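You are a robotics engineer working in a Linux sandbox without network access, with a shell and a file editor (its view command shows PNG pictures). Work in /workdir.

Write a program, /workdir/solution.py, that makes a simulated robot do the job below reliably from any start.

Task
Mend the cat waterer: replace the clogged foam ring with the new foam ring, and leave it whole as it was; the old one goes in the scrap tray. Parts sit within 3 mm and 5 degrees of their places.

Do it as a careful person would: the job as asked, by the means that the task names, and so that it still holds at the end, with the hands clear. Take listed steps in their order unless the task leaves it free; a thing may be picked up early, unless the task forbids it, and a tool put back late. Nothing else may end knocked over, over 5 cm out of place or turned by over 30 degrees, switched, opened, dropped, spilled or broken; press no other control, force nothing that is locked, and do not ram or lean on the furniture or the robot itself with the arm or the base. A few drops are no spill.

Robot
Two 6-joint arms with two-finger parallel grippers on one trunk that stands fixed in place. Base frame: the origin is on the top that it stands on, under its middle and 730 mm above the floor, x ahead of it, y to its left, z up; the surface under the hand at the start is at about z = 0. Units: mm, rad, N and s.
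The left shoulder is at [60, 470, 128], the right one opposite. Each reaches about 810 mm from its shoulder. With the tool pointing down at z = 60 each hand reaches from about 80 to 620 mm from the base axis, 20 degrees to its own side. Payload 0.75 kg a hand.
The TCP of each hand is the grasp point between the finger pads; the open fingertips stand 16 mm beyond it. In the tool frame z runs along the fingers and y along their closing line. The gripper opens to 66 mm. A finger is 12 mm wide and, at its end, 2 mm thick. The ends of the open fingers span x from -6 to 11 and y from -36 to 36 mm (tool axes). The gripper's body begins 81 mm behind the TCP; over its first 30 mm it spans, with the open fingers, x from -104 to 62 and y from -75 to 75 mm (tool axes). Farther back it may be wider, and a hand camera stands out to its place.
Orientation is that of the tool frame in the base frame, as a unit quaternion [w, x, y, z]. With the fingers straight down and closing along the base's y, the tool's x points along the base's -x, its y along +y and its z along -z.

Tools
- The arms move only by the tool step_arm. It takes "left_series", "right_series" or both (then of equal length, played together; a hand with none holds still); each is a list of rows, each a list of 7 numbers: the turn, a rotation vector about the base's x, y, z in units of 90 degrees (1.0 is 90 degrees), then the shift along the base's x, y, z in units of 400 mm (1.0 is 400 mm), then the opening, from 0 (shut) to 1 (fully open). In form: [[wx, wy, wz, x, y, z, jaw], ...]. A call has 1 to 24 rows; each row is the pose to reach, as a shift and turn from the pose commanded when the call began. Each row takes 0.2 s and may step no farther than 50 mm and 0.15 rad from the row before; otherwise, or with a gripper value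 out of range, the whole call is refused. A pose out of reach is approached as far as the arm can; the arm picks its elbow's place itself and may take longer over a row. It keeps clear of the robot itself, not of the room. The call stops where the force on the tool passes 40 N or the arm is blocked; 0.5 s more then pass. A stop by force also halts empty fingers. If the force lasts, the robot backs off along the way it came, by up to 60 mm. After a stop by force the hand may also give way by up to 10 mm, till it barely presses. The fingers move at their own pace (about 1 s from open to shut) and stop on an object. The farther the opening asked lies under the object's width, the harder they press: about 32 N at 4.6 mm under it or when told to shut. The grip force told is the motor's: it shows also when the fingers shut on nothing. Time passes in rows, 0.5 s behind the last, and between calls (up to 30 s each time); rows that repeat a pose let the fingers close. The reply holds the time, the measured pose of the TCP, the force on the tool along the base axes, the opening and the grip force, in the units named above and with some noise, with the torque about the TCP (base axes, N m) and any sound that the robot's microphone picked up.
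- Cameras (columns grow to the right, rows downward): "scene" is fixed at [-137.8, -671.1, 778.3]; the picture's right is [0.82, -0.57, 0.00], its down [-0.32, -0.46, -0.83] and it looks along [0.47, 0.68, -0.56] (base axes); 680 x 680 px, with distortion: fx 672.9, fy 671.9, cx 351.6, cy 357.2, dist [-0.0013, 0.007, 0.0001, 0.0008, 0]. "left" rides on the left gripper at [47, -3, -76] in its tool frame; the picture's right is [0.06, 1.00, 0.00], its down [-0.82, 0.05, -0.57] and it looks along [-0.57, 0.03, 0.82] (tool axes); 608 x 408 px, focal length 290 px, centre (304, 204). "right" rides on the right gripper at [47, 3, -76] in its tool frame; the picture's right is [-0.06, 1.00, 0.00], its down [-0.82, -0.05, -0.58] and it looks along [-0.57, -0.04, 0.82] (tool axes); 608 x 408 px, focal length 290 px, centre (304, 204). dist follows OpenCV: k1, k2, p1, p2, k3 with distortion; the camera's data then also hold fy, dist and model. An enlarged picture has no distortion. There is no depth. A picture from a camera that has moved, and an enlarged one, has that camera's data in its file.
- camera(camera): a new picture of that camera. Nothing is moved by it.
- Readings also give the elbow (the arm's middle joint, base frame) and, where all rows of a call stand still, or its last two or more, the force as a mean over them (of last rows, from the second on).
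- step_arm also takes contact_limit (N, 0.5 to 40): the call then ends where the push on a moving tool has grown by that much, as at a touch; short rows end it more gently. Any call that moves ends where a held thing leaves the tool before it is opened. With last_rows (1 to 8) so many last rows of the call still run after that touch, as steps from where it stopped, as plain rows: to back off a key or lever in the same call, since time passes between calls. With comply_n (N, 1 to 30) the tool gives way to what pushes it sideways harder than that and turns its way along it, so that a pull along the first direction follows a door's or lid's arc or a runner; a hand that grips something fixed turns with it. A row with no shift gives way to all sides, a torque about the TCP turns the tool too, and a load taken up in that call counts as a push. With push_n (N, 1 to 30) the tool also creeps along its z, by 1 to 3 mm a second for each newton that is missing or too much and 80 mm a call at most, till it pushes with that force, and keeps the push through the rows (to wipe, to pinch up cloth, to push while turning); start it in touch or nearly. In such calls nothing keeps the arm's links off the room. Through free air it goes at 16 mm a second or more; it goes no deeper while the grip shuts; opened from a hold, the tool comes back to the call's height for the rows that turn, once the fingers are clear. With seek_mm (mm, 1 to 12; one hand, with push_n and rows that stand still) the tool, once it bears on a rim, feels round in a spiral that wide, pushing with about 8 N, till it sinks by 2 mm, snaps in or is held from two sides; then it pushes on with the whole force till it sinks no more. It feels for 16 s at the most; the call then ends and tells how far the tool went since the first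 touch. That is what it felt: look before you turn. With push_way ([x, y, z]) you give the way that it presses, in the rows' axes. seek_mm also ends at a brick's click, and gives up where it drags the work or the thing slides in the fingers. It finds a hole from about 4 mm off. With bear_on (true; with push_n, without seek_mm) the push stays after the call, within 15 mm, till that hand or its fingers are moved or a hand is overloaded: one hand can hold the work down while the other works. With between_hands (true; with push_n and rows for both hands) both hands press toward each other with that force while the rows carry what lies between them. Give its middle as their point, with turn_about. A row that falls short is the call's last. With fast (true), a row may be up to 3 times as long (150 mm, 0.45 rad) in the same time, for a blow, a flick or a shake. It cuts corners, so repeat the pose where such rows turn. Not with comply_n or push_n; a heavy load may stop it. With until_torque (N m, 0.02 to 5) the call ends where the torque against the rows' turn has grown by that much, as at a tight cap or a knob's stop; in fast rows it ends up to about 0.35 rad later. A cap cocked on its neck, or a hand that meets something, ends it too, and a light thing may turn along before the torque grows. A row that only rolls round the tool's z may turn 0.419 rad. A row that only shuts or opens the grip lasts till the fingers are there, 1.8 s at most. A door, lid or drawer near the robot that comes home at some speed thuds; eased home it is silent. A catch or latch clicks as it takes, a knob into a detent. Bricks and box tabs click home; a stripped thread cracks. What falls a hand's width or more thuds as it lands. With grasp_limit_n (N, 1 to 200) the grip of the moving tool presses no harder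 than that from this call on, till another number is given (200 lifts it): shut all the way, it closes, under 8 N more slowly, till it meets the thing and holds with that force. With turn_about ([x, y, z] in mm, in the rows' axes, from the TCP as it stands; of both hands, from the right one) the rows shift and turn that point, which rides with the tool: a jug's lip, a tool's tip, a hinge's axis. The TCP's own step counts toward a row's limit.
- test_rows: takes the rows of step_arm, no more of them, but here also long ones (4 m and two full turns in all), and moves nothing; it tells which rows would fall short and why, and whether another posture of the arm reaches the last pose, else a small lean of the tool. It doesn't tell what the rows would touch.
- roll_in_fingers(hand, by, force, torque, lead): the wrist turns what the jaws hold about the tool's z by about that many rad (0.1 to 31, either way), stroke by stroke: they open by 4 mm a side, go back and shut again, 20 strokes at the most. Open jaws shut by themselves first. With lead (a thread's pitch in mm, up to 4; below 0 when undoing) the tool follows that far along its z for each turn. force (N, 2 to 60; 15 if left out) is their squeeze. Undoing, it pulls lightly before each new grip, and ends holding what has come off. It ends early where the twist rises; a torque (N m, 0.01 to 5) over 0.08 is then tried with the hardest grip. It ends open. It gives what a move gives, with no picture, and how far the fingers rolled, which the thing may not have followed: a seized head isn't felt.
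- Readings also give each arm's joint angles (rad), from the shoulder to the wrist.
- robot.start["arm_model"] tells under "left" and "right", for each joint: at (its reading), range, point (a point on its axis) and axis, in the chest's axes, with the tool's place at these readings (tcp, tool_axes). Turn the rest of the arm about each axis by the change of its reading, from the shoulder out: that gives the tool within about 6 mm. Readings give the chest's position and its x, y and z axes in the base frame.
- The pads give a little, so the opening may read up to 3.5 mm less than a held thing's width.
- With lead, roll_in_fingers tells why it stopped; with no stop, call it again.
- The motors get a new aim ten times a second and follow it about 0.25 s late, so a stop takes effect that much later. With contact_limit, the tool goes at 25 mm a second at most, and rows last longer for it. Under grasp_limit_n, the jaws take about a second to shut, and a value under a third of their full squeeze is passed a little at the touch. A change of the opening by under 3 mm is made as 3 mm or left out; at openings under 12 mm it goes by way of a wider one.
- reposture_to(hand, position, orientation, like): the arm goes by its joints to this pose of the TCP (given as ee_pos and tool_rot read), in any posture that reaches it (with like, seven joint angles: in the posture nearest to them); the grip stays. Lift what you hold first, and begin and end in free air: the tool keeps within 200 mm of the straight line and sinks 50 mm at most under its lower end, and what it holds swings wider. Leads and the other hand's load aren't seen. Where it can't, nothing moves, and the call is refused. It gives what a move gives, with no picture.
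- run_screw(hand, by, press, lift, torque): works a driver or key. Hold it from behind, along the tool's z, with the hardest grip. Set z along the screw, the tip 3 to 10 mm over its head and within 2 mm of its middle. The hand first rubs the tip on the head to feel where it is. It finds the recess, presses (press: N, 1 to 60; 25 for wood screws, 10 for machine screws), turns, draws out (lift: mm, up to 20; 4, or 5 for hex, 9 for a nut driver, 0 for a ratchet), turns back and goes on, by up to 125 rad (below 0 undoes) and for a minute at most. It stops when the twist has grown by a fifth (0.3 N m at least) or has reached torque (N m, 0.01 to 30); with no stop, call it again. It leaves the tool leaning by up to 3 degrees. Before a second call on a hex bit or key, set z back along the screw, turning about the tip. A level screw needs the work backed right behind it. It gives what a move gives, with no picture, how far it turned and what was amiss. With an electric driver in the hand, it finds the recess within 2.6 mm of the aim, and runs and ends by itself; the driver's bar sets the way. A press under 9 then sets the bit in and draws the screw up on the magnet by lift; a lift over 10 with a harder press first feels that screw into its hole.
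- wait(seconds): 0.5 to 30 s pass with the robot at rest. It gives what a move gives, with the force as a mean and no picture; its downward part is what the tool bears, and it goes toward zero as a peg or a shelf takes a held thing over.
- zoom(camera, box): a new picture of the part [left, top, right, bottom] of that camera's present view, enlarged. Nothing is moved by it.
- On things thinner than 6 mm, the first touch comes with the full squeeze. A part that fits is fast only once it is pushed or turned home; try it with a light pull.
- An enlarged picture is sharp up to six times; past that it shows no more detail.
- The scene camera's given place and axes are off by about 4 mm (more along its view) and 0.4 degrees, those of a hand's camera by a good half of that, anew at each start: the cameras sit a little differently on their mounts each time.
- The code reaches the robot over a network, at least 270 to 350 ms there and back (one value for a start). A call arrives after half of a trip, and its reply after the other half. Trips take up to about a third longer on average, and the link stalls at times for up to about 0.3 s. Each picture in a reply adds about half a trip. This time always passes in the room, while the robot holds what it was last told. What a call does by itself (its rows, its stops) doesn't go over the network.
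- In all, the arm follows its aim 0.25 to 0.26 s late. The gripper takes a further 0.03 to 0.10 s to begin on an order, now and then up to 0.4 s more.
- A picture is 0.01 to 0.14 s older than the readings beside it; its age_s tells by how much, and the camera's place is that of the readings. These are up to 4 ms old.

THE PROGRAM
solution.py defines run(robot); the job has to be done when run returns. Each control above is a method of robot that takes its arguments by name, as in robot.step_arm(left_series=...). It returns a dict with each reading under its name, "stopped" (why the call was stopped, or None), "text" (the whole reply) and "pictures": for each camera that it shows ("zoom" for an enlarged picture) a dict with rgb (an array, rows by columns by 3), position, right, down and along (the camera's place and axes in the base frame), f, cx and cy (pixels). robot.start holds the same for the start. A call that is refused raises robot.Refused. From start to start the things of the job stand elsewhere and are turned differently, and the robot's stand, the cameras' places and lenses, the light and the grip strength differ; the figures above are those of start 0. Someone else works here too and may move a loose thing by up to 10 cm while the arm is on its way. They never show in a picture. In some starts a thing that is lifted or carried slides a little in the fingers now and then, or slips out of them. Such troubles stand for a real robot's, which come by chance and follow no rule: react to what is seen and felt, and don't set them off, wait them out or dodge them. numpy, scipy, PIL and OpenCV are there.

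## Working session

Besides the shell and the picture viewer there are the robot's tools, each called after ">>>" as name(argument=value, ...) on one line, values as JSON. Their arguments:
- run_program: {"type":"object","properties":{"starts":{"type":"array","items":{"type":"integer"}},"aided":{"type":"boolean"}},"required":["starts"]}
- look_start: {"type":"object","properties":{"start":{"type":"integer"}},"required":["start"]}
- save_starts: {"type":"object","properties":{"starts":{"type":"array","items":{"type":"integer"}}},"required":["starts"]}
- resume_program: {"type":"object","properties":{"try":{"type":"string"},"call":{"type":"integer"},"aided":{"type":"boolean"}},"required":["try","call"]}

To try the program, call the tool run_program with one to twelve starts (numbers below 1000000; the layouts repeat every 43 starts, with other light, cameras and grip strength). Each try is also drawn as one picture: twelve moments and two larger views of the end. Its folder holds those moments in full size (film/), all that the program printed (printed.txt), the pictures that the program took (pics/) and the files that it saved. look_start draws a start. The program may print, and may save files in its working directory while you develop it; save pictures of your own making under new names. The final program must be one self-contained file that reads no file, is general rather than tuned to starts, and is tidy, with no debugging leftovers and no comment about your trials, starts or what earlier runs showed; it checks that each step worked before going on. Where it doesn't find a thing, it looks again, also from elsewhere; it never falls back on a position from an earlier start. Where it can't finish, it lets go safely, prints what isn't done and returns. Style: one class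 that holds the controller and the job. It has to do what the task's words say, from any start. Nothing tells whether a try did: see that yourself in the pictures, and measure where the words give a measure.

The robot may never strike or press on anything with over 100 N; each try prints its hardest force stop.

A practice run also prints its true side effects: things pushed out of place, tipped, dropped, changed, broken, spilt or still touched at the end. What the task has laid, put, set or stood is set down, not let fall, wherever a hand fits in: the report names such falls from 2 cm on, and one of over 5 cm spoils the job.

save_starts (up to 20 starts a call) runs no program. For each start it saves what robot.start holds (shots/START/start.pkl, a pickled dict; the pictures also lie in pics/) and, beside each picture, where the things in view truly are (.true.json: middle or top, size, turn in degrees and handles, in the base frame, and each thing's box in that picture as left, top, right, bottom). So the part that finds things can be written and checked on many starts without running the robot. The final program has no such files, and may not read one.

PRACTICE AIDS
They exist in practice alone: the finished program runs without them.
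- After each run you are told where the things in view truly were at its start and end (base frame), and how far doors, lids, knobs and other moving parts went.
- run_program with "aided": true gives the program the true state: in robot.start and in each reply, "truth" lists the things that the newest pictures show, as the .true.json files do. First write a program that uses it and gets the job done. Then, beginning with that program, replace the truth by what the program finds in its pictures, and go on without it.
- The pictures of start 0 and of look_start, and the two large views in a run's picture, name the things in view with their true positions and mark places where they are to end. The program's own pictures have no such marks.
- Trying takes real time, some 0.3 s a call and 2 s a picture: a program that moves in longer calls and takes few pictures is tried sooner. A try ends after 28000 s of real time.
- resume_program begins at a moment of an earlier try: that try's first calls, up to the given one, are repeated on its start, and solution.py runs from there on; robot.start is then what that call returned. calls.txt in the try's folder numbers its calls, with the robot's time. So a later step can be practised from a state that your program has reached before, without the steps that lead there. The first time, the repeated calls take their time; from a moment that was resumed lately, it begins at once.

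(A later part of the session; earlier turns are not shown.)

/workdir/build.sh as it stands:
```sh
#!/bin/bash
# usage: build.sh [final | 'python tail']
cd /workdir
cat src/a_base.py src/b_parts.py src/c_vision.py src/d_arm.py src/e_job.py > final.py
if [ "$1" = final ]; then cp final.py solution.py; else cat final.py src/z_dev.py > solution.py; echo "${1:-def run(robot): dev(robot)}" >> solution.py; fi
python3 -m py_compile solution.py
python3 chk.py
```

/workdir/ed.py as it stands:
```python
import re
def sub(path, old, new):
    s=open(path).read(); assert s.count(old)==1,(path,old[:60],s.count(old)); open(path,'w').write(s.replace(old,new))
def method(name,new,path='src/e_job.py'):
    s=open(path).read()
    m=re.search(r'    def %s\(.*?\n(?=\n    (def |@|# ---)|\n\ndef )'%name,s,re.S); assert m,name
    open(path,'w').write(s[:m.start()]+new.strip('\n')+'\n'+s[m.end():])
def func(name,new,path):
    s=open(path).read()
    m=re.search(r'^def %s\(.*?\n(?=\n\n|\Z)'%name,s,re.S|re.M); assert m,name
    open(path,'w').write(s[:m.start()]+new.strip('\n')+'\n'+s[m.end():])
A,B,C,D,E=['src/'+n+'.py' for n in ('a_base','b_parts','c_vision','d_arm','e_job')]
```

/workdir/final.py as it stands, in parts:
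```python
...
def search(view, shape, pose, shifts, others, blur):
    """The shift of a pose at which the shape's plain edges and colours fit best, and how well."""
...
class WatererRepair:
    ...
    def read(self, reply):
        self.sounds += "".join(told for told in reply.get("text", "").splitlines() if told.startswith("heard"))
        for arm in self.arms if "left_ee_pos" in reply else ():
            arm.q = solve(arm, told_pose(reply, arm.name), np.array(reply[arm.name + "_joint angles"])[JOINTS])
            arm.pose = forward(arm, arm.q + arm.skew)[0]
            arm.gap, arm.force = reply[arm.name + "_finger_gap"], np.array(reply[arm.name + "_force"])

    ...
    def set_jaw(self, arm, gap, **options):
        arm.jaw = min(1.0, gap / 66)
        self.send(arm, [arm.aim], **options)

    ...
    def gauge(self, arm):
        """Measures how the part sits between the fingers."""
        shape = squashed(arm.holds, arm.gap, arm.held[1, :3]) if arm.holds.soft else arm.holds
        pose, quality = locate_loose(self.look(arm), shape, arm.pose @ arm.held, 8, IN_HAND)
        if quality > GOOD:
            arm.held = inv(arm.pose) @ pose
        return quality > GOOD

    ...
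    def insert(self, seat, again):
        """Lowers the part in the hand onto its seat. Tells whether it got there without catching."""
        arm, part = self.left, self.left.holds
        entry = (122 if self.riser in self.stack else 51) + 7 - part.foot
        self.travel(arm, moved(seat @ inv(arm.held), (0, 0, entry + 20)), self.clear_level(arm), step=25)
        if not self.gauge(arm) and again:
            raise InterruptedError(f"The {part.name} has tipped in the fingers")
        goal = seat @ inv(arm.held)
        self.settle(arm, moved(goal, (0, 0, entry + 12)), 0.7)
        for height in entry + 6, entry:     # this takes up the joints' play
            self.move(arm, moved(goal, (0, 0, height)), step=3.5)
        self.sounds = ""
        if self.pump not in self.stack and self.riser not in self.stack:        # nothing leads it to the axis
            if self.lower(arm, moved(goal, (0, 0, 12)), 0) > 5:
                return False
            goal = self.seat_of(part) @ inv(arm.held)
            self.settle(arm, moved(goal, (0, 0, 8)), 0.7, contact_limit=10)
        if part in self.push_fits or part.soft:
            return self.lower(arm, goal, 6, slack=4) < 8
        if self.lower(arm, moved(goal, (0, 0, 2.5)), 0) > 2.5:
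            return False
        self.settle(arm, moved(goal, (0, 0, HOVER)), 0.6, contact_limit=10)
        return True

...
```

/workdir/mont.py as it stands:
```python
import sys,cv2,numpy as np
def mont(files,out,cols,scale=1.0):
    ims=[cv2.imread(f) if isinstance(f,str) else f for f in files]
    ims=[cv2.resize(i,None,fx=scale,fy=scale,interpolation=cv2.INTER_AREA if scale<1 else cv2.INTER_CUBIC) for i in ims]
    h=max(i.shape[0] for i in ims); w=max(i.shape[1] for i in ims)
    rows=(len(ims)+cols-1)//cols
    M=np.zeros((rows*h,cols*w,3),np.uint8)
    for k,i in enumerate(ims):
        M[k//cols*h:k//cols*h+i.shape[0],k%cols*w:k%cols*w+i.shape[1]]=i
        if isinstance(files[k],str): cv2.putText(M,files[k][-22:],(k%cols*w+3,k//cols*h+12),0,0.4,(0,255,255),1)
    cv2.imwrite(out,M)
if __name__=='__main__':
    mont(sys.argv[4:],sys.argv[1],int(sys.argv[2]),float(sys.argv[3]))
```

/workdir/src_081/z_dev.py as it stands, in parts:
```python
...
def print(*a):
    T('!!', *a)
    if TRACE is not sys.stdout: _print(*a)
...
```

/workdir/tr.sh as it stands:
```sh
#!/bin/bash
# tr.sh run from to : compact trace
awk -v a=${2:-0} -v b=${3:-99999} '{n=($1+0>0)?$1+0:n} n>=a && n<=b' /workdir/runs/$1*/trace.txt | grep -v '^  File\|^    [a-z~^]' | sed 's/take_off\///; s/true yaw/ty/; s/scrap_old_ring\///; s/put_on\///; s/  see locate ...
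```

```bash
cd /workdir && ./tr.sh 082_start149 138 215 | cut -c1-150
```

```text
138 see waterer [358.1 151.4 8.3] [0. -0. 0.1] q 0.68 
138 ref waterer [358.2 151.4 8.3] [-0. -0. 0.1] q 0.68 
138 see pump [358.1 151.5 8.3] [0.1 0.1 0. ] q 0.58 
138 see pump [358. 151.6 8.2] [0.3 0.4 -0. ] q 0.60 
139 L take/find/travel [240.7 -3.9 120.6] F [0.32, -0.57, 1.3] gap 65.7 0.0 
140 see new foam ring [283.6 -7.6 4. ] [-0.1 0.3 0.1] q 0.80 
141 L take/grasp/close_on/travel [286.3 -6.2 81.7] F [0.23, -0.55, 0.52] gap 65.7 0.1 
142 see new foam ring [283.7 -7.7 4.4] [0. 0.1 0. ] q 0.79 
143 L take/grasp/close_on/settle [286.7 -7.4 67.6] F [0.17, -1.06, 1.44] gap 65.7 0.1 
144 L take/grasp/close_on/lower [286. -6.2 37.1] F [0.37, -0.46, 1.15] gap 65.7 0.0 
145 L take/grasp/close_on/settle [286.7 -7.5 37.6] F [-1.96, 4.42, -0.1] gap 65.7 0.1 
146 L take/grasp/close_on/set_jaw [286.9 -7.9 37.9] F [-1.51, 2.58, 0.54] gap 47.4 6.4 
147 L take/grasp/rise [288.9 -11.3 141.3] F [-0.15, 0.61, -1.62] gap 44.1 3.6 
148 L put_in/insert/travel [360.2 152. 115.1] F [0.4, -0.7, 1.12] gap 44.1 3.0 
149 see new foam ring [356.6 152. 80.6] [0.3 0.6 -1. ] q 0.65 
150 L put_in/insert/settle [361. 149.9 107.1] F [0.46, -0.42, 1.24] gap 44.1 2.9 
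151 L put_in/insert/settle [360.2 152.8 106.5] F [-1.23, 0.93, -0.67] gap 44.1 3.0 
152 L put_in/insert/settle [362.1 151.5 107.2] F [-1.33, 1.68, -0.53] gap 44.1 3.2 
153 L put_in/insert [362. 151.9 100.8] F [0.18, -0.47, 1.18] gap 44.1 3.1 
154 L put_in/insert [362. 151.9 95.4] F [0.3, -0.51, 1.52] gap 44.1 3.5 
155 L put_in/insert/lower [360.3 153.6 68.9] F [-0.7, 0.8, -0.8] gap 45.0 2.6 row 10: touch
156 L put_in/insert/lower [359.4 155.1 59. ] F [-2.0, 2.9, -0.9] gap 45.9 2.5 row 6: touch
157 L put_in/insert/lower [359.2 153.7 53.8] F [0.6, -1.5, -0.2] gap 52.5 6.2 row 4: touch
158 L put_in/insert/lower [359.6 151.9 40.8] F [0.6, -0.6, -1.7] gap 51.9 7.5 row 6: touch
159 L put_in/leave_in/release/set_jaw [359.1 152.3 40.8] F [0.09, -0.47, -0.99] gap 65.7 0.0 
160 L put_in/leave_in/release/rise [359.8 151.6 97.2] F [-0.32, -0.24, -1.82] gap 65.7 0.1 
161 L put_in/leave_in/find/travel [317.5 151.4 131.5] F [0.38, -0.45, 1.03] gap 65.7 0.1 
162 see waterer [358.3 151.5 8.3] [0. -0.1 0.1] q 0.54 
162 ref waterer [358.3 151.5 8.3] [0. -0.1 0.1] q 0.66 
162 see new foam ring [356.7 151.7 5.7] [-0.1 -0.1 0.1] q 0.29 
162 see new foam ring [361.9 152.3 0.5] [1. -4. -0.] q 0.37 
162 see waterer [358.3 151.5 8.3] [0. -0.1 0.1] q 0.54 
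162 ref waterer [358.3 151.5 8.3] [0. -0.1 0.1] q 0.66 
162 see new foam ring [356.8 151.7 5.7] [-0.1 -0.1 0.1] q 0.29 
162 see new foam ring [361.9 152.3 0.5] [1. -4. -0.] q 0.37 
163 L put_in/leave_in/find/travel [287.4 152. 212.1] F [0.36, -0.44, -1.46] gap 65.7 0.0 
164 see waterer [358.6 151.1 8.7] [0. 0.1 0. ] q 0.53 
164 ref waterer [358.6 151.1 8.8] [0.1 0.2 0. ] q 0.66 
164 see new foam ring [351.8 146.6 7.3] [0.1 0. 0. ] q 0.30 
164 see new foam ring [353.7 144.6 2.3] [-8.2 1.5 -0.9] q 0.36 
164 see waterer [358.6 151.1 8.8] [0. 0.2 0. ] q 0.54 
164 ref waterer [358.5 151.1 8.8] [0. 0.2 0. ] q 0.66 
164 see new foam ring [351.8 146.6 7.4] [0.1 -0. -0. ] q 0.30 
164 see new foam ring [353.9 144.5 2.3] [-8.8 1.1 -0.2] q 0.37 
165 L put_in/leave_in/find/travel [290.7 230.1 197.5] F [2.6, -2.64, 1.37] gap 65.7 0.0 
166 see waterer [357.7 152.6 7.7] [0.3 0.1 0. ] q 0.53 
166 ref waterer [357.7 152.6 7.8] [0.5 0.1 0. ] q 0.66 
166 see new foam ring [353.1 148.1 7.6] [-0. 0. 0.] q 0.24 
166 see new foam ring [346.1 148.1 20.9] [-14.1 -2.8 -1.2] q 0.35 
166 see waterer [357.8 152.5 7.7] [0.3 0.1 0. ] q 0.53 
166 ref waterer [357.7 152.6 7.8] [0.5 0.1 0. ] q 0.66 
166 see new foam ring [353.1 148.1 7.5] [-0. 0. 0.] q 0.25 
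166 see new foam ring [348.2 151.8 18.8] [-5.7 -4.8 -0.8] q 0.31 
167 L put_in/leave_in/find/travel [288.3 71.8 183.5] F [-2.27, 3.75, -1.84] gap 65.7 0.1 
168 see waterer [359.7 149. 9.8] [-0.2 0.3 -0.1] q 0.46 
168 ref waterer [359.5 148.8 10.2] [-0.3 0.4 -0. ] q 0.55 
168 see new foam ring [353.7 154.1 12. ] [0. 0. -0.1] q 0.27 
168 see new foam ring [350.8 149.2 20.8] [4.1 -6. 0.4] q 0.36 
168 see waterer [359.5 148.9 10.1] [-0.2 0.3 -0. ] q 0.46 
168 ref waterer [359.4 148.8 10.2] [-0.4 0.5 0. ] q 0.55 
168 see new foam ring [353.5 154. 12.2] [0. -0. -0.1] q 0.28 
168 see new foam ring [356.4 154.6 17.9] [1. -1.4 -0. ] q 0.31 
169 L put_in/leave_in/find/travel [190.2 147.1 241.9] F [1.34, -3.02, 0.98] gap 65.7 0.0 
170 see waterer [358.8 151.4 9. ] [-0.1 0.4 0. ] q 0.55 
170 ref waterer [358.9 151.5 9. ] [-0.1 0.4 0.1] q 0.66 
170 see new foam ring [357.3 152.3 9. ] [-0. -0.2 -0. ] q 0.32 
170 see new foam ring [358.3 151.2 9. ] [-2.8 -2.6 0.1] q 0.36 
170 see waterer [358.9 151.5 8.9] [-0.1 0.3 0. ] q 0.55 
170 ref waterer [358.9 151.5 8.9] [-0.1 0.4 0. ] q 0.66 
170 see new foam ring [357.3 152.3 8.8] [-0. -0.2 -0. ] q 0.32 
170 see new foam ring [358.4 151.2 8.9] [-2.8 -2.6 -0.1] q 0.36 
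170 locate_fallen new foam ring [(array([344.3, 151.5, 49.3]), 44)] None
171 L put_in/leave_in/find/sight_fallen/travel [314.4 154.3 124. ] F [0.09, -0.35, 1.62] gap 65.7 0.0 
172 see new foam ring [359. 151.6 34.4] [0.3 -39.9 -7.8] q 0.80 
173 L put_in/press/travel [335. 152.7 97. ] F [0.05, -0.37, 1.12] gap 40.2 0.1 
174 L put_in/press/settle [335.6 151.2 88.3] F [0.18, -0.4, 1.49] gap 40.2 0.0 
175 L put_in/press/lower [335.5 150.8 81.4] F [0.3, 1.1, 0.3] gap 40.2 0.0 row 4: touch
176 L put_in/press/lower [332.8 152.8 80.5] F [-1.6, 2.2, -1.1] gap 40.2 0.0 row 2: touch
177 L put_in/press [336.6 150.9 101.1] F [-0.09, 0.15, -1.74] gap 40.2 0.0 
178 L put_in/press/find/travel [296.4 151.4 149.6] F [0.33, 0.02, 1.27] gap 66.0 0.1 
179 see new foam ring [359.1 151.5 34.1] [0.6 -40.1 -7.8] q 0.77 
!! The new foam ring is not in its place.
180 L withdraw/set_jaw [296.5 151.4 149.6] F [0.31, -0.38, 1.46] gap 66.0 0.1 
181 L withdraw/rise [296.9 151.1 190.4] F [0.22, -0.12, -1.72] gap 66.0 0.1 
182 R withdraw/set_jaw [310.7 -178.1 251.1] F [0.42, 0.11, 0.71] gap 66.0 0.0 
183 R withdraw/rise [311.8 -177.6 251.4] F [-0.06, -0.19, 0.45] gap 66.0 0.1 
184 L take/find/travel [294.8 150.8 147.5] F [0.34, -0.27, 1.24] gap 66.0 0.0 
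185 see new foam ring [359.5 152. 34.1] [0.7 -40.1 -16.2] q 0.79 
187 L take/grasp/close_on/travel [339.3 152.5 101.5] F [0.5, -0.36, 1.3] gap 66.0 0.0 
188 see new foam ring [360. 151.8 35.1] [0.4 -39.7 -16.4] q 0.62 
189 L take/grasp/close_on/settle [340.3 151.7 88.9] F [2.82, -3.01, -0.26] gap 66.0 0.0 
190 L take/grasp/close_on/lower [339.5 152.5 50.8] F [0.51, -0.2, 1.52] gap 66.0 0.1 
191 L take/grasp/close_on/settle [340. 151.1 53.2] F [-1.81, 2.27, -0.45] gap 66.0 0.0 
192 L take/grasp/close_on/set_jaw [340.4 151.5 53.3] F [-1.88, 1.24, 0.18] gap 54.0 3.4 
193 L take/grasp/rise [341.6 150.5 140.8] F [0.32, 0.22, -1.83] gap 54.0 4.0 
!! The new foam ring had fallen over.
195 L take/put_aside/set_down/travel [217.3 159.4 64.7] F [-0.15, -0.25, 1.22] gap 54.0 3.7 
196 see new foam ring [214.9 162. 38.4] [2.7 0.1 130. ] q 0.59 
196 see new foam ring [214.9 162. 38.4] [2.7 0.1 130.1] q 0.59 
197 L take/put_aside/set_down [217.7 159.6 38.8] F [-0.35, -0.25, 1.11] gap 54.0 3.0 
198 L take/put_aside/set_down/lower [216.9 158. 23.7] F [0.03, 1.58, 5.28] gap 53.4 0.8 row 7: touch
199 L take/put_aside/set_down/release/set_jaw [216.9 158.2 23.7] F [-0.46, -0.05, 0.63] gap 66.0 0.1 
200 L take/put_aside/set_down/release/rise [217.2 159.1 85.8] F [0.4, -0.18, -2.54] gap 66.0 0.1 
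201 see new foam ring [216.1 157.6 -0.1] [-0. -0. 129.2] q 0.68 
202 L take/find/travel [176.7 157. 122.3] F [-0.26, -0.32, 0.94] gap 66.0 0.0 
203 see new foam ring [218.9 155.8 2.1] [-0.1 0.1 129.2] q 0.80 
204 L take/grasp/close_on/travel [220.9 155.9 80.1] F [0.25, -0.61, 1.53] gap 66.0 0.1 
205 see new foam ring [218.4 155.8 2.5] [0. 0.1 129.2] q 0.80 
206 L take/grasp/close_on/settle [221.8 158.2 64.9] F [-0.09, 0.06, 0.64] gap 66.0 0.0 
207 L take/grasp/close_on/lower [219.8 156.8 37.6] F [0.03, -0.43, 1.23] gap 66.0 0.0 
208 L take/grasp/close_on/settle [220.5 157.8 36.8] F [0.48, -0.31, 1.16] gap 66.0 0.2 
209 L take/grasp/close_on/set_jaw [220. 158.5 36. ] F [-0.25, 0.01, 0.96] gap 52.8 1.2 
210 L take/grasp/rise [222. 157.7 135.7] F [0.04, -0.15, -1.88] gap 52.8 0.7 
212 L put_aside/stand_at/set_down/travel [403.3 626.5 64.5] F [0.34, 0.07, 1.13] gap 52.8 0.9 
213 see new foam ring [401. 623.7 31.2] [-1.8 0.7 128.3] q 0.66 
214 L put_aside/stand_at/set_down [407.2 626. 44.5] F [0.61, 0.48, 1.8] gap 52.8 0.5 
215 L put_aside/stand_at/set_down/lower [407.5 625.5 30.3] F [0.51, 0.33, 1.43] gap 52.5 0.9 
```

```bash
cd /workdir && sed -n 258,285p runs/082_start153/trace.txt | cut -c1-160
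```

```text
221 L put_on/put_in/insert/lower/move [353.  154.5  92.8] F [1.82, -1.41, 1.76] gap 30.4 33.1 
222 L put_on/put_in/insert/settle/move [353.4 154.3  89.3] F [-1.8, 3.28, -0.19] gap 30.4 32.5 
223 L put_on/put_in/insert/settle/move [353.2 152.9  89.7] F [-2.39, 4.66, -0.54] gap 30.4 33.5 
224 L put_on/put_in/insert/settle/move [353.7 152.5  89.8] F [0.51, -1.0, -0.93] gap 30.4 33.6 
225 L put_on/put_in/leave_in/release/set_jaw [354.3 151.7  90. ] F [1.91, -2.1, -0.82] gap 52.4 0.0 
226 L put_on/put_in/leave_in/release/rise/move [355.4 150.  147.6] F [0.11, -0.28, -2.4] gap 52.4 0.1 
227 L put_on/put_in/leave_in/find/travel/move [312.  149.3 178.1] F [1.96, -2.18, 1.36] gap 66.0 0.0 
228   see locate waterer [350.  151.4   8.7] [ -0.3  -0.  -10.5] q 0.61 
228   see refine waterer [350.  152.2   8.8] [ -0.1  -0.1 -10.4] q 0.55 
228   see locate filter tray [350.  151.5   8.7] [0.  0.  9.6] q 0.79 
229 L put_on/take/find/travel/move [ 48.7 170.1 128.8] F [0.04, -0.38, 1.59] gap 66.0 0.1 
230   see locate carbon filter [ 90.8 169.9 -56.7] [  0.4  -0.2 -30.5] q 0.64 
231 L put_on/take/grasp/close_on/travel/move [ 93.3 169.4  71.4] F [-0.02, -0.49, 1.71] gap 66.0 0.1 
232   see locate carbon filter [ 90.8 169.4 -56.1] [  0.3  -0.1 -30.1] q 0.67 
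233 L put_on/take/grasp/close_on/settle/move [ 93.4 167.7  56.2] F [0.49, -0.76, 1.59] gap 62.1 0.0 
234 L put_on/take/grasp/close_on/lower/move [ 92.6 167.4  29.1] F [0.08, -0.63, 1.78] gap 62.1 0.1 
235 L put_on/take/grasp/close_on/set_jaw [ 92.6 167.7  28.2] F [-0.04, -0.07, 1.49] gap 0.0 22.5 
!! The grip on the carbon filter failed.
236 L withdraw/set_jaw [ 92.6 167.8  28.2] F [0.01, 0.21, 0.86] gap 20.0 0.0 
237 L withdraw/rise/move [ 92.6 167.2 185.8] F [0.46, -0.06, -2.24] gap 20.0 0.0 
238 R withdraw/set_jaw [ 301.8 -175.1  248.4] F [0.21, -0.3, 0.3] gap 66.0 0.1 
239 R withdraw/rise/move [ 301.8 -174.9  248.4] F [-1.66, -1.23, -0.92] gap 66.0 0.0 
240 L put_on/find/travel/move [309.3 150.2 178.5] F [-0.36, 0.19, 0.62] gap 65.5 0.0 
241   see locate waterer [350.1 151.5   8.5] [ -0.3  -0.  -10.5] q 0.59 
241   see refine waterer [350.  152.3   8.7] [ -0.2  -0.1 -10.4] q 0.54 
241   see locate filter tray [350.  151.6   8.5] [-0.   0.   9.5] q 0.77 
242 L put_on/take/find/travel/move [ 51.3 170.8 122.9] F [-0.04, -0.53, 1.58] gap 65.5 0.1 
243   see locate carbon filter [104.8 178.6 -56.6] [  0.3  -0.1 -44.2] q 0.10 
```

```bash
cd /workdir && cat > gp.py <<'E'
import glob,re
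for f in sorted(glob.glob('runs/0[678]*/trace.txt')):
    L=open(f).read().splitlines()
    out=[]
    for i,l in enumerate(L):
        if 'insert/travel' in l and i+1<len(L) and 'new foam ring' in L[i+1]:
            g=re.search(r'gap ([\d.]+) ([\d.]+)',l).groups()
            touches=0;last=None
            for m in L[i+2:]:
                if 'insert/' not in m: break
                if 'insert/lower' in m:
                    touches+=1; last=re.search(r'gap ([\d.]+) ([\d.]+)',m).groups()
            out.append((g,touches,last))
    if out: print(f.split('/')[1],out, 'NOT' if any('new foam ring is not' in l for l in L) else '')
E
python3 gp.py | sed "s/'//g" | awk '{print}' | sort -t'(' -k3 -n | head -50; grep -n "foam ring" src/b_parts.py
```

```text
075_start140 [((43.6, 3.4), 2, (53.9, 2.8))] 
075_start143 [((44.1, 3.0), 1, (44.4, 2.4))] 
082_start149 [((44.1, 3.0), 4, (51.9, 7.5)), ((48.3, 1.3), 2, (54.0, 2.6))] NOT
065_start106 [((44.9, 3.5), 0, None)] 
073_start128 [((45.7, 2.9), 2, (53.8, 2.6))] 
082_start160 [((45.8, 3.3), 3, (54.1, 3.0))] 
082_start156 [((45.9, 2.4), 2, (54.6, 2.1))] 
065_start110 [((46.0, 2.1), 0, None)] 
080_start2 [((46.1, 2.4), 2, (53.8, 2.6))] 
065_start107 [((46.6, 3.3), 0, None)] 
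069_start119 [((46.8, 2.8), 0, None)] 
069_start117 [((46.9, 1.8), 2, (54.1, 3.3))] 
069_start123 [((47.2, 3.0), 3, (54.0, 2.9))] 
078_start3 [((47.6, 3.0), 4, (49.1, 2.0)), ((49.1, 1.6), 0, None), ((45.2, 3.4), 3, (51.9, 0.3)), ((46.8, 2.7), 4, (54.2, 1.4))] NOT
069_start118 [((47.8, 2.3), 3, (54.1, 2.4))] 
065_start112 [((47.9, 2.1), 2, (55.5, 2.2))] 
082_start151 [((48.1, 1.2), 2, (54.3, 2.0))] 
069_start121 [((48.2, 2.4), 2, (55.8, 2.6))] 
074_start128 [((48.2, 2.0), 2, (55.4, 2.8))] 
069_start124 [((48.3, 1.2), 0, None)] 
074_start107 [((48.5, 2.4), 2, (54.0, 2.3))] 
075_start138 [((48.6, 1.4), 2, (55.8, 3.1))] 
082_start159 [((48.6, 2.4), 2, (55.4, 1.9))] 
065_start103 [((48.9, 1.6), 2, (53.9, 3.1))] 
065_start108 [((48.9, 1.8), 3, (53.9, 2.5))] 
082_start153 [((49.0, 1.4), 2, (54.1, 3.0))] 
075_start139 [((49.1, 1.4), 2, (55.1, 2.5))] 
075_start137 [((49.2, 1.8), 2, (54.0, 3.1))] 
082_start155 [((49.5, 1.8), 2, (54.1, 2.1))] 
065_start109 [((49.7, 2.0), 2, (54.9, 2.6))] 
065_start111 [((49.8, 2.4), 2, (55.2, 1.4))] 
082_start152 [((49.8, 1.1), 2, (54.3, 3.0))] 
074_start133 [((49.9, 1.8), 2, (54.7, 0.9))] 
075_start146 [((49.9, 1.4), 2, (53.8, 4.0))] 
075_start148 [((50.1, 1.4), 2, (55.7, 2.6))] 
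075_start144 [((50.4, 1.6), 1, (50.4, 1.3))] 
082_start150 [((50.4, 1.9), 1, (54.0, 0.7))] 
073_start135 [((50.8, 1.9), 3, (55.6, 3.4))] 
075_start141 [((51.6, 1.0), 2, (54.0, 2.6))] 
082_start158 [((51.8, 0.6), 2, (53.9, 2.6))] 
065_start102 [((52.1, 1.7), 2, (53.9, 2.8))] 
069_start115 [((52.1, 0.7), 2, (54.0, 3.1))] 
069_start116 [((52.1, 0.7), 2, (55.4, 2.9))] 
075_start142 [((52.5, 1.2), 2, (54.2, 3.9))] 
065_start101 [((52.6, 0.8), 2, (54.0, 3.1))] 
070_start122 [((52.8, 0.3), 2, (55.3, 1.3))] 
069_start113 [((53.0, 0.6), 1, (54.5, 2.5))] 
069_start120 [((53.1, 0.8), 1, (55.9, 2.4))] 
069_start114 [((53.2, 0.5), 2, (55.8, 2.5))] 
065_start105 [((53.3, 1.1), 1, (55.9, 2.3))] 
78:    old, new = make_ring("clogged foam ring", "brown"), make_ring("new foam ring", "blue")
91:    """A foam ring between fingers that close along the direction across."""
```

```bash
cd /workdir && grep -n "def resumed" -A48 src/z_dev.py; sed -n 146,150p runs/082_start149/calls.txt | cut -c1-120; grep -n "def make_ring" -A10 src/b_parts.py
```

```text
127:def resumed(robot, runs, body=None, steps=99):
128-    """replays an earlier whole try with its own code, then hands the state to the present code"""
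129-    import io
130-    for r in runs:
131-        log = pickle.load(open(f"/workdir/runs/{r}/log.pkl", "rb"))
132-        ks = [k for k in range(1, len(log)) if abs(log[k][2].get("time", 0) - robot.start["time"]) < .15 and norm(np.subtract(log[k][2]["left_ee_pos"], robot.start["left_ee_pos"])) < 1]
133-        if ks: break
134-    g = {'OFFLINE': True}; done = [0]
135-    with contextlib.redirect_stdout(io.StringIO()):
136-        exec(compile(open(f'/workdir/runs/{r}/solution.py').read(), 's', 'exec'), g); Old = g['Tape']; W = g['WatererRepair']; att = W.attempt
137-        class T2(Old):
138-            def __init__(s, robot, replay=None, upto=0): Old.__init__(s, None, r, ks[0])
139-            def save(s): pass
140-        def attempt(s, *a): att(s, *a); done[0] += 1
141-        g['Tape'], W.attempt = T2, attempt
142-        try: g['run'](SimpleNamespace(start=log[0][2]))
143-        except SystemExit: pass
144-    old = g['JOB']; T('resumed', r, ks[0], old.robot.n, 'steps done', done[0])
145-    def go(job):
146-        by = {p.name: p for p in job.parts}; job.robot.n = ks[0]; job.robot.old = None
147-        for p in old.parts: by[p.name].pose, by[p.name].heading = p.pose, p.heading
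148-        if len(old.parts) < 9: job.note_pump()
149-        job.stack = [by[p.name] for p in old.stack]
150-        for a, b in zip(job.arms, old.arms): vars(a).update(vars(b)); a.holds = b.holds and by[b.holds.name]
151-        for k in ('scrap', 'clutter', 'bearing', 'sounds'): setattr(job, k, getattr(old, k))
152-        att, count = job.attempt, [0]
153-        def attempt(*a):
154-            count[0] += 1
155-            if done[0] < count[0] <= done[0] + steps: att(*a)
156-        job.attempt = attempt; (body or WatererRepair.mend)(job)
157-    dev(robot, r, 0, go)
158-def sloppy(job):
159-    rng = np.random.default_rng(int(abs(sum(job.robot.start['left_ee_pos'])) * 10)); leave, done = job.leave_in, set()
160-    def hook(part):
161-        if part in job.discs and part.name not in done:
162-            done.add(part.name); a = rng.uniform(0, 6.3)
163-            job.move(job.left, moved(job.left.pose, (2.5 * np.cos(a), 2.5 * np.sin(a), 0), (0, 0, rng.choice([0, 0, 8, -8]) * DEG)), contact_limit=10)
164-        leave(part); print(part.name[:6], job.offset(part), round(askew(part) / DEG))
165-    job.leave_in = hook; job.mend()
166-def hemmed(job):
167-    let_up, done = job.let_up, set()
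168-    def hook():
169-        let_up(); arm = job.left; part = arm.holds
170-        if part not in (job.flower, job.riser, job.old_ring) or part.name in done or not any(f.name == 'grasp' for f in traceback.extract_stack()): return
171-        done.add(part.name); c = job.basin.pose[:3, 3]
172-        a = max(np.radians(np.arange(100, 290, 10)), key=lambda a: min([norm(c[:2] + 125 * np.array([np.cos(a), np.sin(a)]) - p.pose[:2, 3]) - p.room for p in job.parts if p not in job.stack and p is not part]))
173-        pos = c + 128 * np.array([np.cos(a), np.sin(a), 0]); yaw = min([a + np.pi / 2, a - np.pi / 2], key=lambda y: abs(wrapped(y - outward(arm, pos))))
174-        goal = resting(part, hand_pose(pos, yaw, 62 * DEG) @ arm.held, np.r_[pos[:2], 150]) @ inv(arm.held)
175-        job.move(arm, goal); job.move(arm, moved(goal, (0, 0, -105)), step=10, contact_limit=10)
146 305.2 s step_arm
147 308.4 s step_arm
148 311.4 s step_arm
149 311.7 s camera
150 313.6 s step_arm
45:def make_ring(name, colour):
46-    return make_part(name, circles((27.6, 37.2), (19.4, 37.8), (27.6, 7.7), (19.5, 8)), [(19.5, 27.7, 6, 37.7)],
47-                     walls=[(27.7, 7, 37)], tints=[tint(colour, 24, 26)], foot=6, top=38, grip=34, width=51, soft=True,
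48-                     slants=(22, 45, 68, 90))
49-
50-
51-def make_parts():
52-    basin = make_part(
53-        "basin", circles((83.9, 68.7), (78.5, 69.3), (77.1, 49.8), (69.3, 49.8), (69.3, 12.5), (63.4, 6.5), (78, 4.5)),
54-        [(78.7, 83.2, 50, 69), (69.3, 78, 0, 50), (0, 69.3, 0, 6)], foot=0, top=70, room=88, grip=0)
55-    pump = make_part(
```

```bash
cd /workdir && cat > e14.py <<'E'
from ed import *
sub(E, '''        if not self.gauge(arm) and again:
''', '''        if part.soft and arm.gap < part.width - 3:      # squashed so far, a ring would catch on the pump
            self.set_jaw(arm, part.width)
        if not self.gauge(arm) and again:
''')
E
python3 e14.py && ./build.sh "def run(robot): resumed(robot, ['082_start149','082_start160','082_start156'], body=lambda j: j.put_in(j.new_ring))"; for r in 082_start160 082_start156; do grep -n "insert/travel" -A1 runs/$r/trace.txt | grep -B1 "new foam" | head -1 | cut -c1-100; done
```

```text
201:172 L put_on/put_in/insert/travel/move [361.9 155.2 113.8] F [0.23, -0.54, 0.85] gap 45.8 3.3 
204:171 L put_on/put_in/insert/travel/move [361.8 148.  119.8] F [0.41, -0.65, 1.38] gap 45.9 2.4 
```

>>> resume_program(try="082_start149", call=147)

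```text
start 149: the program ran to its end; ended at 350 s after 13 calls; force stops 0; side effects: fo foam is still touched; picture: runs/083_start149/film.png
truly, at the start (base frame, mm): new foam ring middle [286.0, -9.0, 25.0], turned 107.0 degrees; filter tray middle [360.0, 150.0, 77.0], turned -90.0 degrees; carbon filter middle [360.0, 150.0, 77.0], turned -90.0 degrees; steel top middle [360.0, 150.0, 91.0], turned -90.0 degrees; riser tube middle [360.0, 150.0, 90.0], turned -90.0 degrees; flower spout middle [360.0, 150.0, 131.0], turned -90.0 degrees; scrap top [310.0, 420.0, 13.0], turned -90.0 degrees; red shorts middle [304.0, -429.0, 34.0], its own corners (two of the hem, then the upper outer ends) [[258.0, -419.0, 1.0], [267.0, -548.0, 1.0], [371.0, -547.0, 5.0], [397.0, -399.0, 2.0]], the middle of its top edge [324.0, -505.0, 1.0], 18% lying open; scrap tray middle [310.0, 420.0, 22.0], turned -90.0 degrees; waterer basin middle [360.0, 150.0, 44.0], turned -90.0 degrees; address label middle [240.0, 660.0, 77.0], turned -90.0 degrees; grey project board middle [360.0, 150.0, 5.0], turned -90.0 degrees; label feeder middle [266.0, 660.0, 40.0], turned -90.0 degrees
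truly, at the end (base frame, mm): new foam ring middle [343.0, 150.0, 102.0], turned 110.0 degrees; filter tray middle [93.0, 242.0, 18.0], turned -91.0 degrees; carbon filter middle [256.0, 277.0, 23.0], turned -89.0 degrees; steel top middle [459.0, 318.0, 27.0], turned -89.0 degrees; cordless pump middle [360.0, 150.0, 38.0], turned -90.0 degrees; riser tube middle [442.0, 473.0, 51.0], turned -104.0 degrees; flower spout middle [120.0, 99.0, 14.0], turned -90.0 degrees; clogged foam ring middle [312.0, 419.0, 29.0], turned -90.0 degrees; scrap top [310.0, 420.0, 13.0], turned -90.0 degrees; waterer basin middle [360.0, 150.0, 44.0], turned -90.0 degrees; grey project board middle [360.0, 150.0, 5.0], turned -90.0 degrees; cat waterer leaflet middle [657.0, 150.0, 133.0], turned -90.0 degrees; scrap tray middle [310.0, 420.0, 22.0], turned -90.0 degrees
ruptedError(f"The {part.name} has tipped in the fingers")
InterruptedError: The new foam ring has tipped in the fingers

calls 160 time 349.1
```

```bash
cd /workdir && ./tr.sh 083_start149 0 215 | cut -c1-150; cat vw.py | head -30; ls runs/083_start149/pics runs/083_start149/film
```

```text
resumed 082_start149 147 148 steps done 8
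148 L put_in/insert/travel [360.2 151.2 115.5] F [0.31, -0.86, 1.02] gap 44.1 3.4 
149 L put_in/insert/set_jaw [360.1 151.6 114.9] F [0.31, -0.57, 1.46] gap 51.0 0.0 
150 see new foam ring [351.8 159.3 80.8] [0. 0.2 0.1] q 0.15 
150 see new foam ring [353.2 160.3 79.9] [2. -1.3 -0.3] q 0.22 
151 L put_in/insert/settle [360.2 151.4 105.2] F [0.72, -0.29, 1.37] gap 51.0 0.1 
152 L put_in/insert/settle [361.4 151.1 105.5] F [-2.14, 2.95, -0.9] gap 51.0 0.0 
153 L put_in/insert [361.7 151. 100.7] F [0.46, -0.5, 1.44] gap 51.0 0.1 
154 L put_in/insert [360.7 151.7 93.6] F [0.64, -0.35, 1.19] gap 51.0 0.0 
155 L put_in/insert/lower [360.7 152. 65.7] F [0.4, -0.3, -0.7] gap 52.2 1.9 row 11: touch
156 L put_in/insert/lower [360.5 152.4 64. ] F [2.0, -2.0, 3.9] gap 52.8 2.6 row 3: touch
157 L put_in/insert/lower [361.5 151.8 62.1] F [-0.2, -0.8, 0.9] gap 53.1 2.2 row 3: touch
158 L put_in/insert/lower [362. 151.9 60.9] F [0.3, 0.6, 0.1] gap 53.4 2.2 row 3: touch
159 L put_in/insert/travel [361.3 150.9 112.1] F [-0.06, 0.02, -1.85] gap 53.4 2.7 
160 see new foam ring [353.4 150.3 76.5] [0.4 -3.1 0.1] q 0.17 
160 see new foam ring [353.3 151.9 61.1] [2. 1.1 3.8] q 0.34 
Traceback (most recent call last):
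InterruptedError: The new foam ring has tipped in the fingers

!! ruptedError(f"The {part.name} has tipped in the fingers")
InterruptedError: The new foam ring has tipped in the fingers

left skew [19. -15. 31.9 -18.8 -54.6 -24.3] mount [-2. 1.1 1.4]
right skew [18. 2.8 10.6 -18. -50. 8.5] mount [-1.7 0.6 -2. ]
!! calls 160 time 349.1
import sys,pickle,cv2
from mont import mont
ims=[]
for a in sys.argv[1:]:
    run,ns=a.split(':'); log=pickle.load(open(f'runs/{run}/log.pkl','rb'))
    for n in ns.split(','):
        n=int(n)
        while not log[n][2].get('pictures'): n+=1
        for k,p in log[n][2]['pictures'].items():
            im=cv2.imdecode(p['png'],1)[...,::-1].copy()
            if k=='scene': im=cv2.resize(im,(408,408))
            cv2.putText(im,f'{run} {n} {k}',(3,14),0,.5,(0,255,255),1); ims.append(im); break
mont(ims,'o.png',2)
runs/083_start149/film:
00_0s.png
01_19s.png
02_49s.png
03_68s.png
04_88s.png
05_110s.png
06_142s.png
07_168s.png
08_199s.png
09_240s.png
10_302s.png
11_350s.png

runs/083_start149/pics:
185_left.json
185_left.png
196_left.json
196_left.png
```

```bash
cd /workdir && python3 vw.py 082_start149:149 && python3 -c "
import cv2,numpy as np
a=cv2.imread('o.png');b=cv2.imread('runs/083_start149/pics/185_left.png');c=cv2.imread('runs/083_start149/pics/196_left.png')
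cv2.imwrite('o.png',np.hstack([a[:408,100:508],b[:,100:508],c[:,100:508]]))"
```

```text
(no output)
```

View /workdir/o.png

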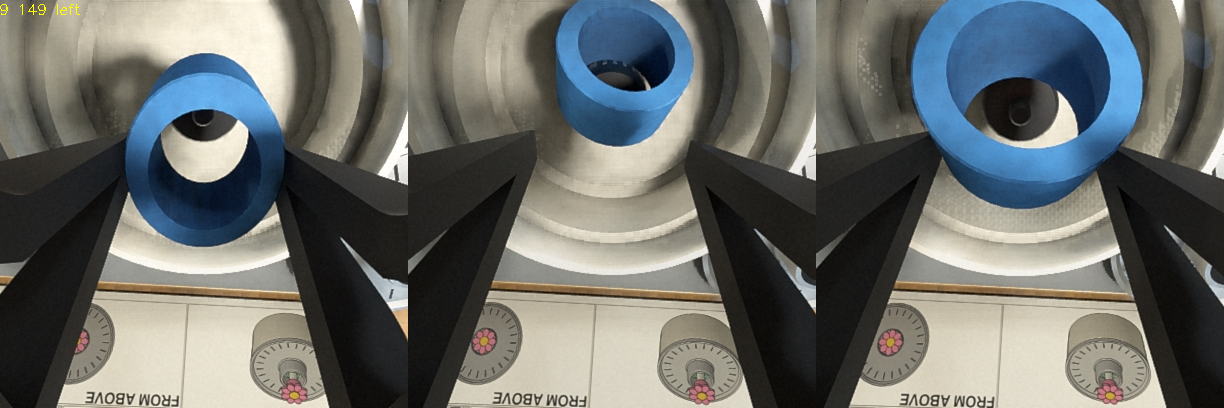

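```bash
cd /workdir && cp src_081/e_job.py src/e_job.py && diff -r src src_081 -x __pycache__; ./build.sh final && wc solution.py && cat chk.py && cat src/a_base.py src/b_parts.py
```

```text
 1500 10037 78662 solution.py
"""undefined globals / unknown methods / unused things in final.py"""
import dis,builtins,re,types
src=open('/workdir/final.py').read(); g={}; code=compile(src,'f','exec'); exec(code,g)
def walk(c):
    for i in dis.get_instructions(c):
        if i.opname in('LOAD_GLOBAL',) and i.argval not in g and not hasattr(builtins,i.argval): print('undefined',i.argval,c.co_name)
    for k in c.co_consts:
        if isinstance(k,types.CodeType): walk(k)
walk(code)
W=g['WatererRepair']
for m in set(re.findall(r'self\.(\w+)\(',src)):
    if not hasattr(W,m): print('no method',m)
for n in re.findall(r'def (\w+)',src)+re.findall(r'^([A-Z_]+) =',src,re.M):
    if len(re.findall(r'\b%s\b'%n,src))<2 and n not in('run','__init__'): print('unused',n)
for i,l in enumerate(src.split('\n')):
    if len(l)>120: print('long',i+1,l.strip()[:50])
import contextlib
import itertools
from types import SimpleNamespace

import cv2
import numpy as np
from numpy.linalg import inv, norm
from scipy.optimize import least_squares
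from scipy.spatial.transform import Rotation

DEG = np.pi / 180
PAD = 3.0   # the middle of the finger pads lies this far along the tool's x from the TCP


# ---------------------------------------------------------------- poses (4 x 4 matrices)

def frame(pos=(0, 0, 0), turn=(0, 0, 0)):
    """The pose with this position and this rotation vector."""
    pose = np.eye(4)
    pose[:3, :3], pose[:3, 3] = cv2.Rodrigues(np.array(turn, float))[0], pos
    return pose


def frame_of_axes(pos, axes):
    """The pose with this position and these x, y and z axes."""
    return frame(pos, Rotation.from_matrix(np.transpose(axes)).as_rotvec())


def between(a, b):
    """The shift and turn, in base axes, that lead from pose a to pose b."""
    return np.r_[b[:3, 3] - a[:3, 3], Rotation.from_matrix(b[:3, :3] @ a[:3, :3].T).as_rotvec()]


def moved(pose, shift, turn=(0, 0, 0)):
    """A pose after a shift and a turn about its own origin, both in base axes."""
    out = frame(turn=turn) @ pose
    out[:3, 3] = pose[:3, 3] + shift
    return out


def at_height(pose, z):
    return moved(pose, (0, 0, z - pose[2, 3]))


def placed(pose, points):
    return points @ pose[:3, :3].T + pose[:3, 3]


def tilt(pose):
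    return np.arccos(np.clip(pose[2, 2], -1, 1))


def heading(pose):
    return np.arctan2(pose[1, 0] - pose[0, 1], pose[0, 0] + pose[1, 1])


def wrapped(angle):
    return (angle + np.pi) % (2 * np.pi) - np.pi


def hand_pose(pos, yaw=0.0, lean=0.0):
    """A tool pose with the fingers down, or leaning toward the direction yaw."""
    return frame(pos, (0, 0, yaw)) @ frame(turn=(0, np.pi - lean, 0))


def grid(*axes):
    return np.stack(np.meshgrid(*axes, indexing="ij"), -1).reshape(-1, len(axes))


def span(reach, step):
    count = int(np.ceil(reach / step))
    return np.linspace(-reach, reach, 2 * count + 1)


# ---------------------------------------------------------------- the parts
# Heights count from the basin's foot with the waterer whole, so a part in its place has the basin's pose.
# Edges are rows of a point and a direction; solids are rings (r0, r1, z0, z1); walls are (r, z0, z1).

COLOURS = {"pink": (335, 28, 0.10), "green": (145, 35, 0.16),       # hue, width, least saturation
           "brown": (42, 30, 0.18), "blue": (212, 22, 0.40), "red": (357, 16, 0.45)}


def line(a, b, count):
    way = np.subtract(b, a)
    return np.c_[a + np.outer((np.arange(count) + 0.5) / count, way), np.tile(way / norm(way), (count, 1))]


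def repeated(count, edges):
    turns = [frame(turn=(0, 0, 2 * np.pi * i / count)) for i in range(count)]
    return np.vstack([np.c_[placed(t, edges[:, :3]), placed(t, edges[:, 3:])] for t in turns])


def circles(*rings):
    return np.vstack([repeated(int(np.clip(2 * r, 30, 110)), np.array([[r, 0, z, 0, 1, 0.0]])) for r, z in rings])


def bars(count, r0, r1, z, inner, outer):
    return repeated(count, np.vstack([line((r0, s * inner, z), (r1, s * outer, z), 3) for s in (-0.5, 0.5)]))


def petals(z):
    a = np.linspace(-1.7, 1.7, 11)
    return repeated(8, np.c_[17.9 + 8.6 * np.cos(a), 7.1 * np.sin(a), 0 * a + z, -1.2 * np.sin(a), np.cos(a), 0 * a])


def tint(name, r, z):
    return name, circles((r, z))[::3, :3]


def make_part(name, edges, solids, **more):
    """Besides its shape, a part has the height of its foot and top and the room that it takes with the hand round
    it. The grip on it has a height, a turn and a width, and the fingers come at it with a given opening.
    Slants are the angles, in degrees, at which it may lie after a fall. Heading is its turn in the waterer."""
    plain = dict(pattern=np.zeros((0, 6)), fold=0, walls=[], tints=[], room=50, twist=0, opening=66, soft=False,
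                 slants=(15, 30, 45), pose=None, heading=None)
    return SimpleNamespace(name=name, edges=edges, solids=solids, **{**plain, **more})


def make_ring(name, colour):
    return make_part(name, circles((27.6, 37.2), (19.4, 37.8), (27.6, 7.7), (19.5, 8)), [(19.5, 27.7, 6, 37.7)],
                     walls=[(27.7, 7, 37)], tints=[tint(colour, 24, 26)], foot=6, top=38, grip=34, width=51, soft=True,
                     slants=(22, 45, 68, 90))


def make_parts():
    basin = make_part(
        "basin", circles((83.9, 68.7), (78.5, 69.3), (77.1, 49.8), (69.3, 49.8), (69.3, 12.5), (63.4, 6.5), (78, 4.5)),
        [(78.7, 83.2, 50, 69), (69.3, 78, 0, 50), (0, 69.3, 0, 6)], foot=0, top=70, room=88, grip=0)
    pump = make_part(
        "pump", circles((16.8, 38.7), (18.5, 7.0)), [(0, 18.5, 6, 36.5), (0, 16.8, 36, 38.7)], walls=[(18.7, 8, 35)],
        foot=6, top=49, grip=34, width=37.4, opening=58, slants=(25, 55, 90))
    riser = make_part(
        "riser tube", circles((25.8, 41.7), (6.8, 121.3), (4.8, 121.5)), [(0, 26, 39, 42), (0, 7.5, 42, 121.5)],
        walls=[(7.9, 48, 118)], foot=39, top=122, grip=108, width=14.5, opening=36, slants=(20, 40, 60, 80, 102))
    tray = make_part(
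        "filter tray", circles((75.8, 61.3), (71.3, 61.1), (71.3, 53.4), (14.4, 85.2), (8.8, 85.2)),
        [(9, 14.4, 53, 85.2), (71.5, 75.8, 50, 61), (9, 75.5, 50, 53.4)], pattern=bars(18, 30, 63, 53.4, 2.3, 2.3),
        fold=18, tints=[tint("green", 72, 57)], foot=50, top=86, room=77, grip=82, width=30, opening=52)
    carbon = make_part(
        "carbon filter", circles((68.7, 60.3), (61.5, 60.3), (29.9, 60.3), (20.7, 80.7), (16.7, 81.6)),
        [(16.7, 20.7, 60.3, 81.6), (16.7, 68.7, 54, 60.3)], pattern=bars(6, 33.5, 60, 60.3, 8.1, 14.2),
        fold=6, foot=54, top=82, room=68, grip=84, width=40.7, opening=62)
    lid = make_part(
        "steel top", circles((86, 77.4), (85.6, 71), (81.7, 77.7), (78.1, 72.9), (28.5, 73.5), (25.2, 99.2),
                             (21.5, 99.5)),
        [(21.5, 26, 74, 99.5), (81.7, 86, 70, 77.4), (21.5, 86, 70, 73)], pattern=bars(24, 62, 74, 73.3, 2.3, 2.3),
        walls=[(26.6, 78, 97)], fold=24, foot=64, top=100, room=87, grip=96, width=53.5)
    flower = make_part(
        "flower spout", circles((9.8, 132.5), (14.3, 107)), [(0, 25, 125, 129.6), (0, 14.3, 108, 125)],
        pattern=np.vstack([petals(125), petals(129.6)]), walls=[(14.3, 107, 123)], tints=[tint("pink", 18, 128)],
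        fold=8, foot=108, top=136, grip=132, width=50, twist=67.5 * DEG, slants=(30, 57, 90, 125, 165))
    old, new = make_ring("clogged foam ring", "brown"), make_ring("new foam ring", "blue")
    return basin, pump, old, new, riser, tray, carbon, lid, flower


def joined(parts):
    """These parts in their places as one shape, with the colours of the top one and the pattern of the top disc."""
    disc = max(reversed(parts), key=lambda part: part.fold > 0 and part.room > 60)
    return make_part("waterer", np.vstack([part.edges for part in parts]), sum((part.solids for part in parts), []),
                     walls=sum((part.walls for part in parts), []), tints=parts[-1].tints,
                     pattern=disc.pattern, fold=disc.fold)


def squashed(ring, gap, across):
    """A foam ring between fingers that close along the direction across."""
    scale = np.eye(3) - max(0, 1 - gap / 55) * np.outer(across, across)
    return make_part(ring.name, ring.edges @ np.kron(np.eye(2), scale), ring.solids, tints=ring.tints)


def middle_of(shape):
    return frame((0, 0, shape.edges[:, 2].mean()))


def askew(part):
    """How far a part's pattern is turned from the way that it sat in the waterer."""
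    if not part.fold or part.heading is None:
        return 0.0
    return wrapped(part.fold * (heading(part.pose) - part.heading)) / part.fold


def lowest(part, pose):
    """The height of a part's lowest point at this pose."""
    return min(z * pose[2, 2] - r * np.sin(tilt(pose)) for _, r, *ends in part.solids for z in ends) + pose[2, 3]


def resting(part, pose, place):
    """This pose shifted till the part's middle is over a place and its lowest point at the height of that."""
    middle = placed(pose, np.array([0, 0, (part.foot + part.top) / 2]))
    return moved(pose, place - np.r_[middle[:2], lowest(part, pose)])


def stood(part, pose, floor):
    """The pose of a part that stands upright on a floor, below its middle at this pose."""
    middle = placed(pose, np.array([0, 0, (part.foot + part.top) / 2]))
    return frame((*middle[:2], floor - part.foot), (0, 0, heading(pose)))


def finger(side, gap, length):
    """Corners of a finger's end and of its cross-section some way back, in the tool frame."""
    return np.array([[PAD + x * (4.6 + 0.19 * back), side * (gap / 2 + out * (4.2 + 0.44 * back)), 16 - back]
                     for back in (0, length) for x, out in ((-1, 0), (1, 0), (1, 1), (-1, 1))])


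def hand_points(gap):
    """Points on the fingers and on the near end of the gripper's body, in the tool frame."""
    body = grid(np.linspace(-104, 62, 12), np.linspace(-75, 75, 11), [-81])
    return np.vstack([body] + [finger(side, gap, back) for side in (-1, 1) for back in range(12, 97, 12)])


def fingertips(gap):
    ends = [finger(side, gap, 20) for side in (-1, 1)]
    return make_part("fingertips", np.vstack([line(c[a], c[b], 8) for c in ends
                                              for a, b in ((0, 1), (0, 4), (2, 6))]), [])
```

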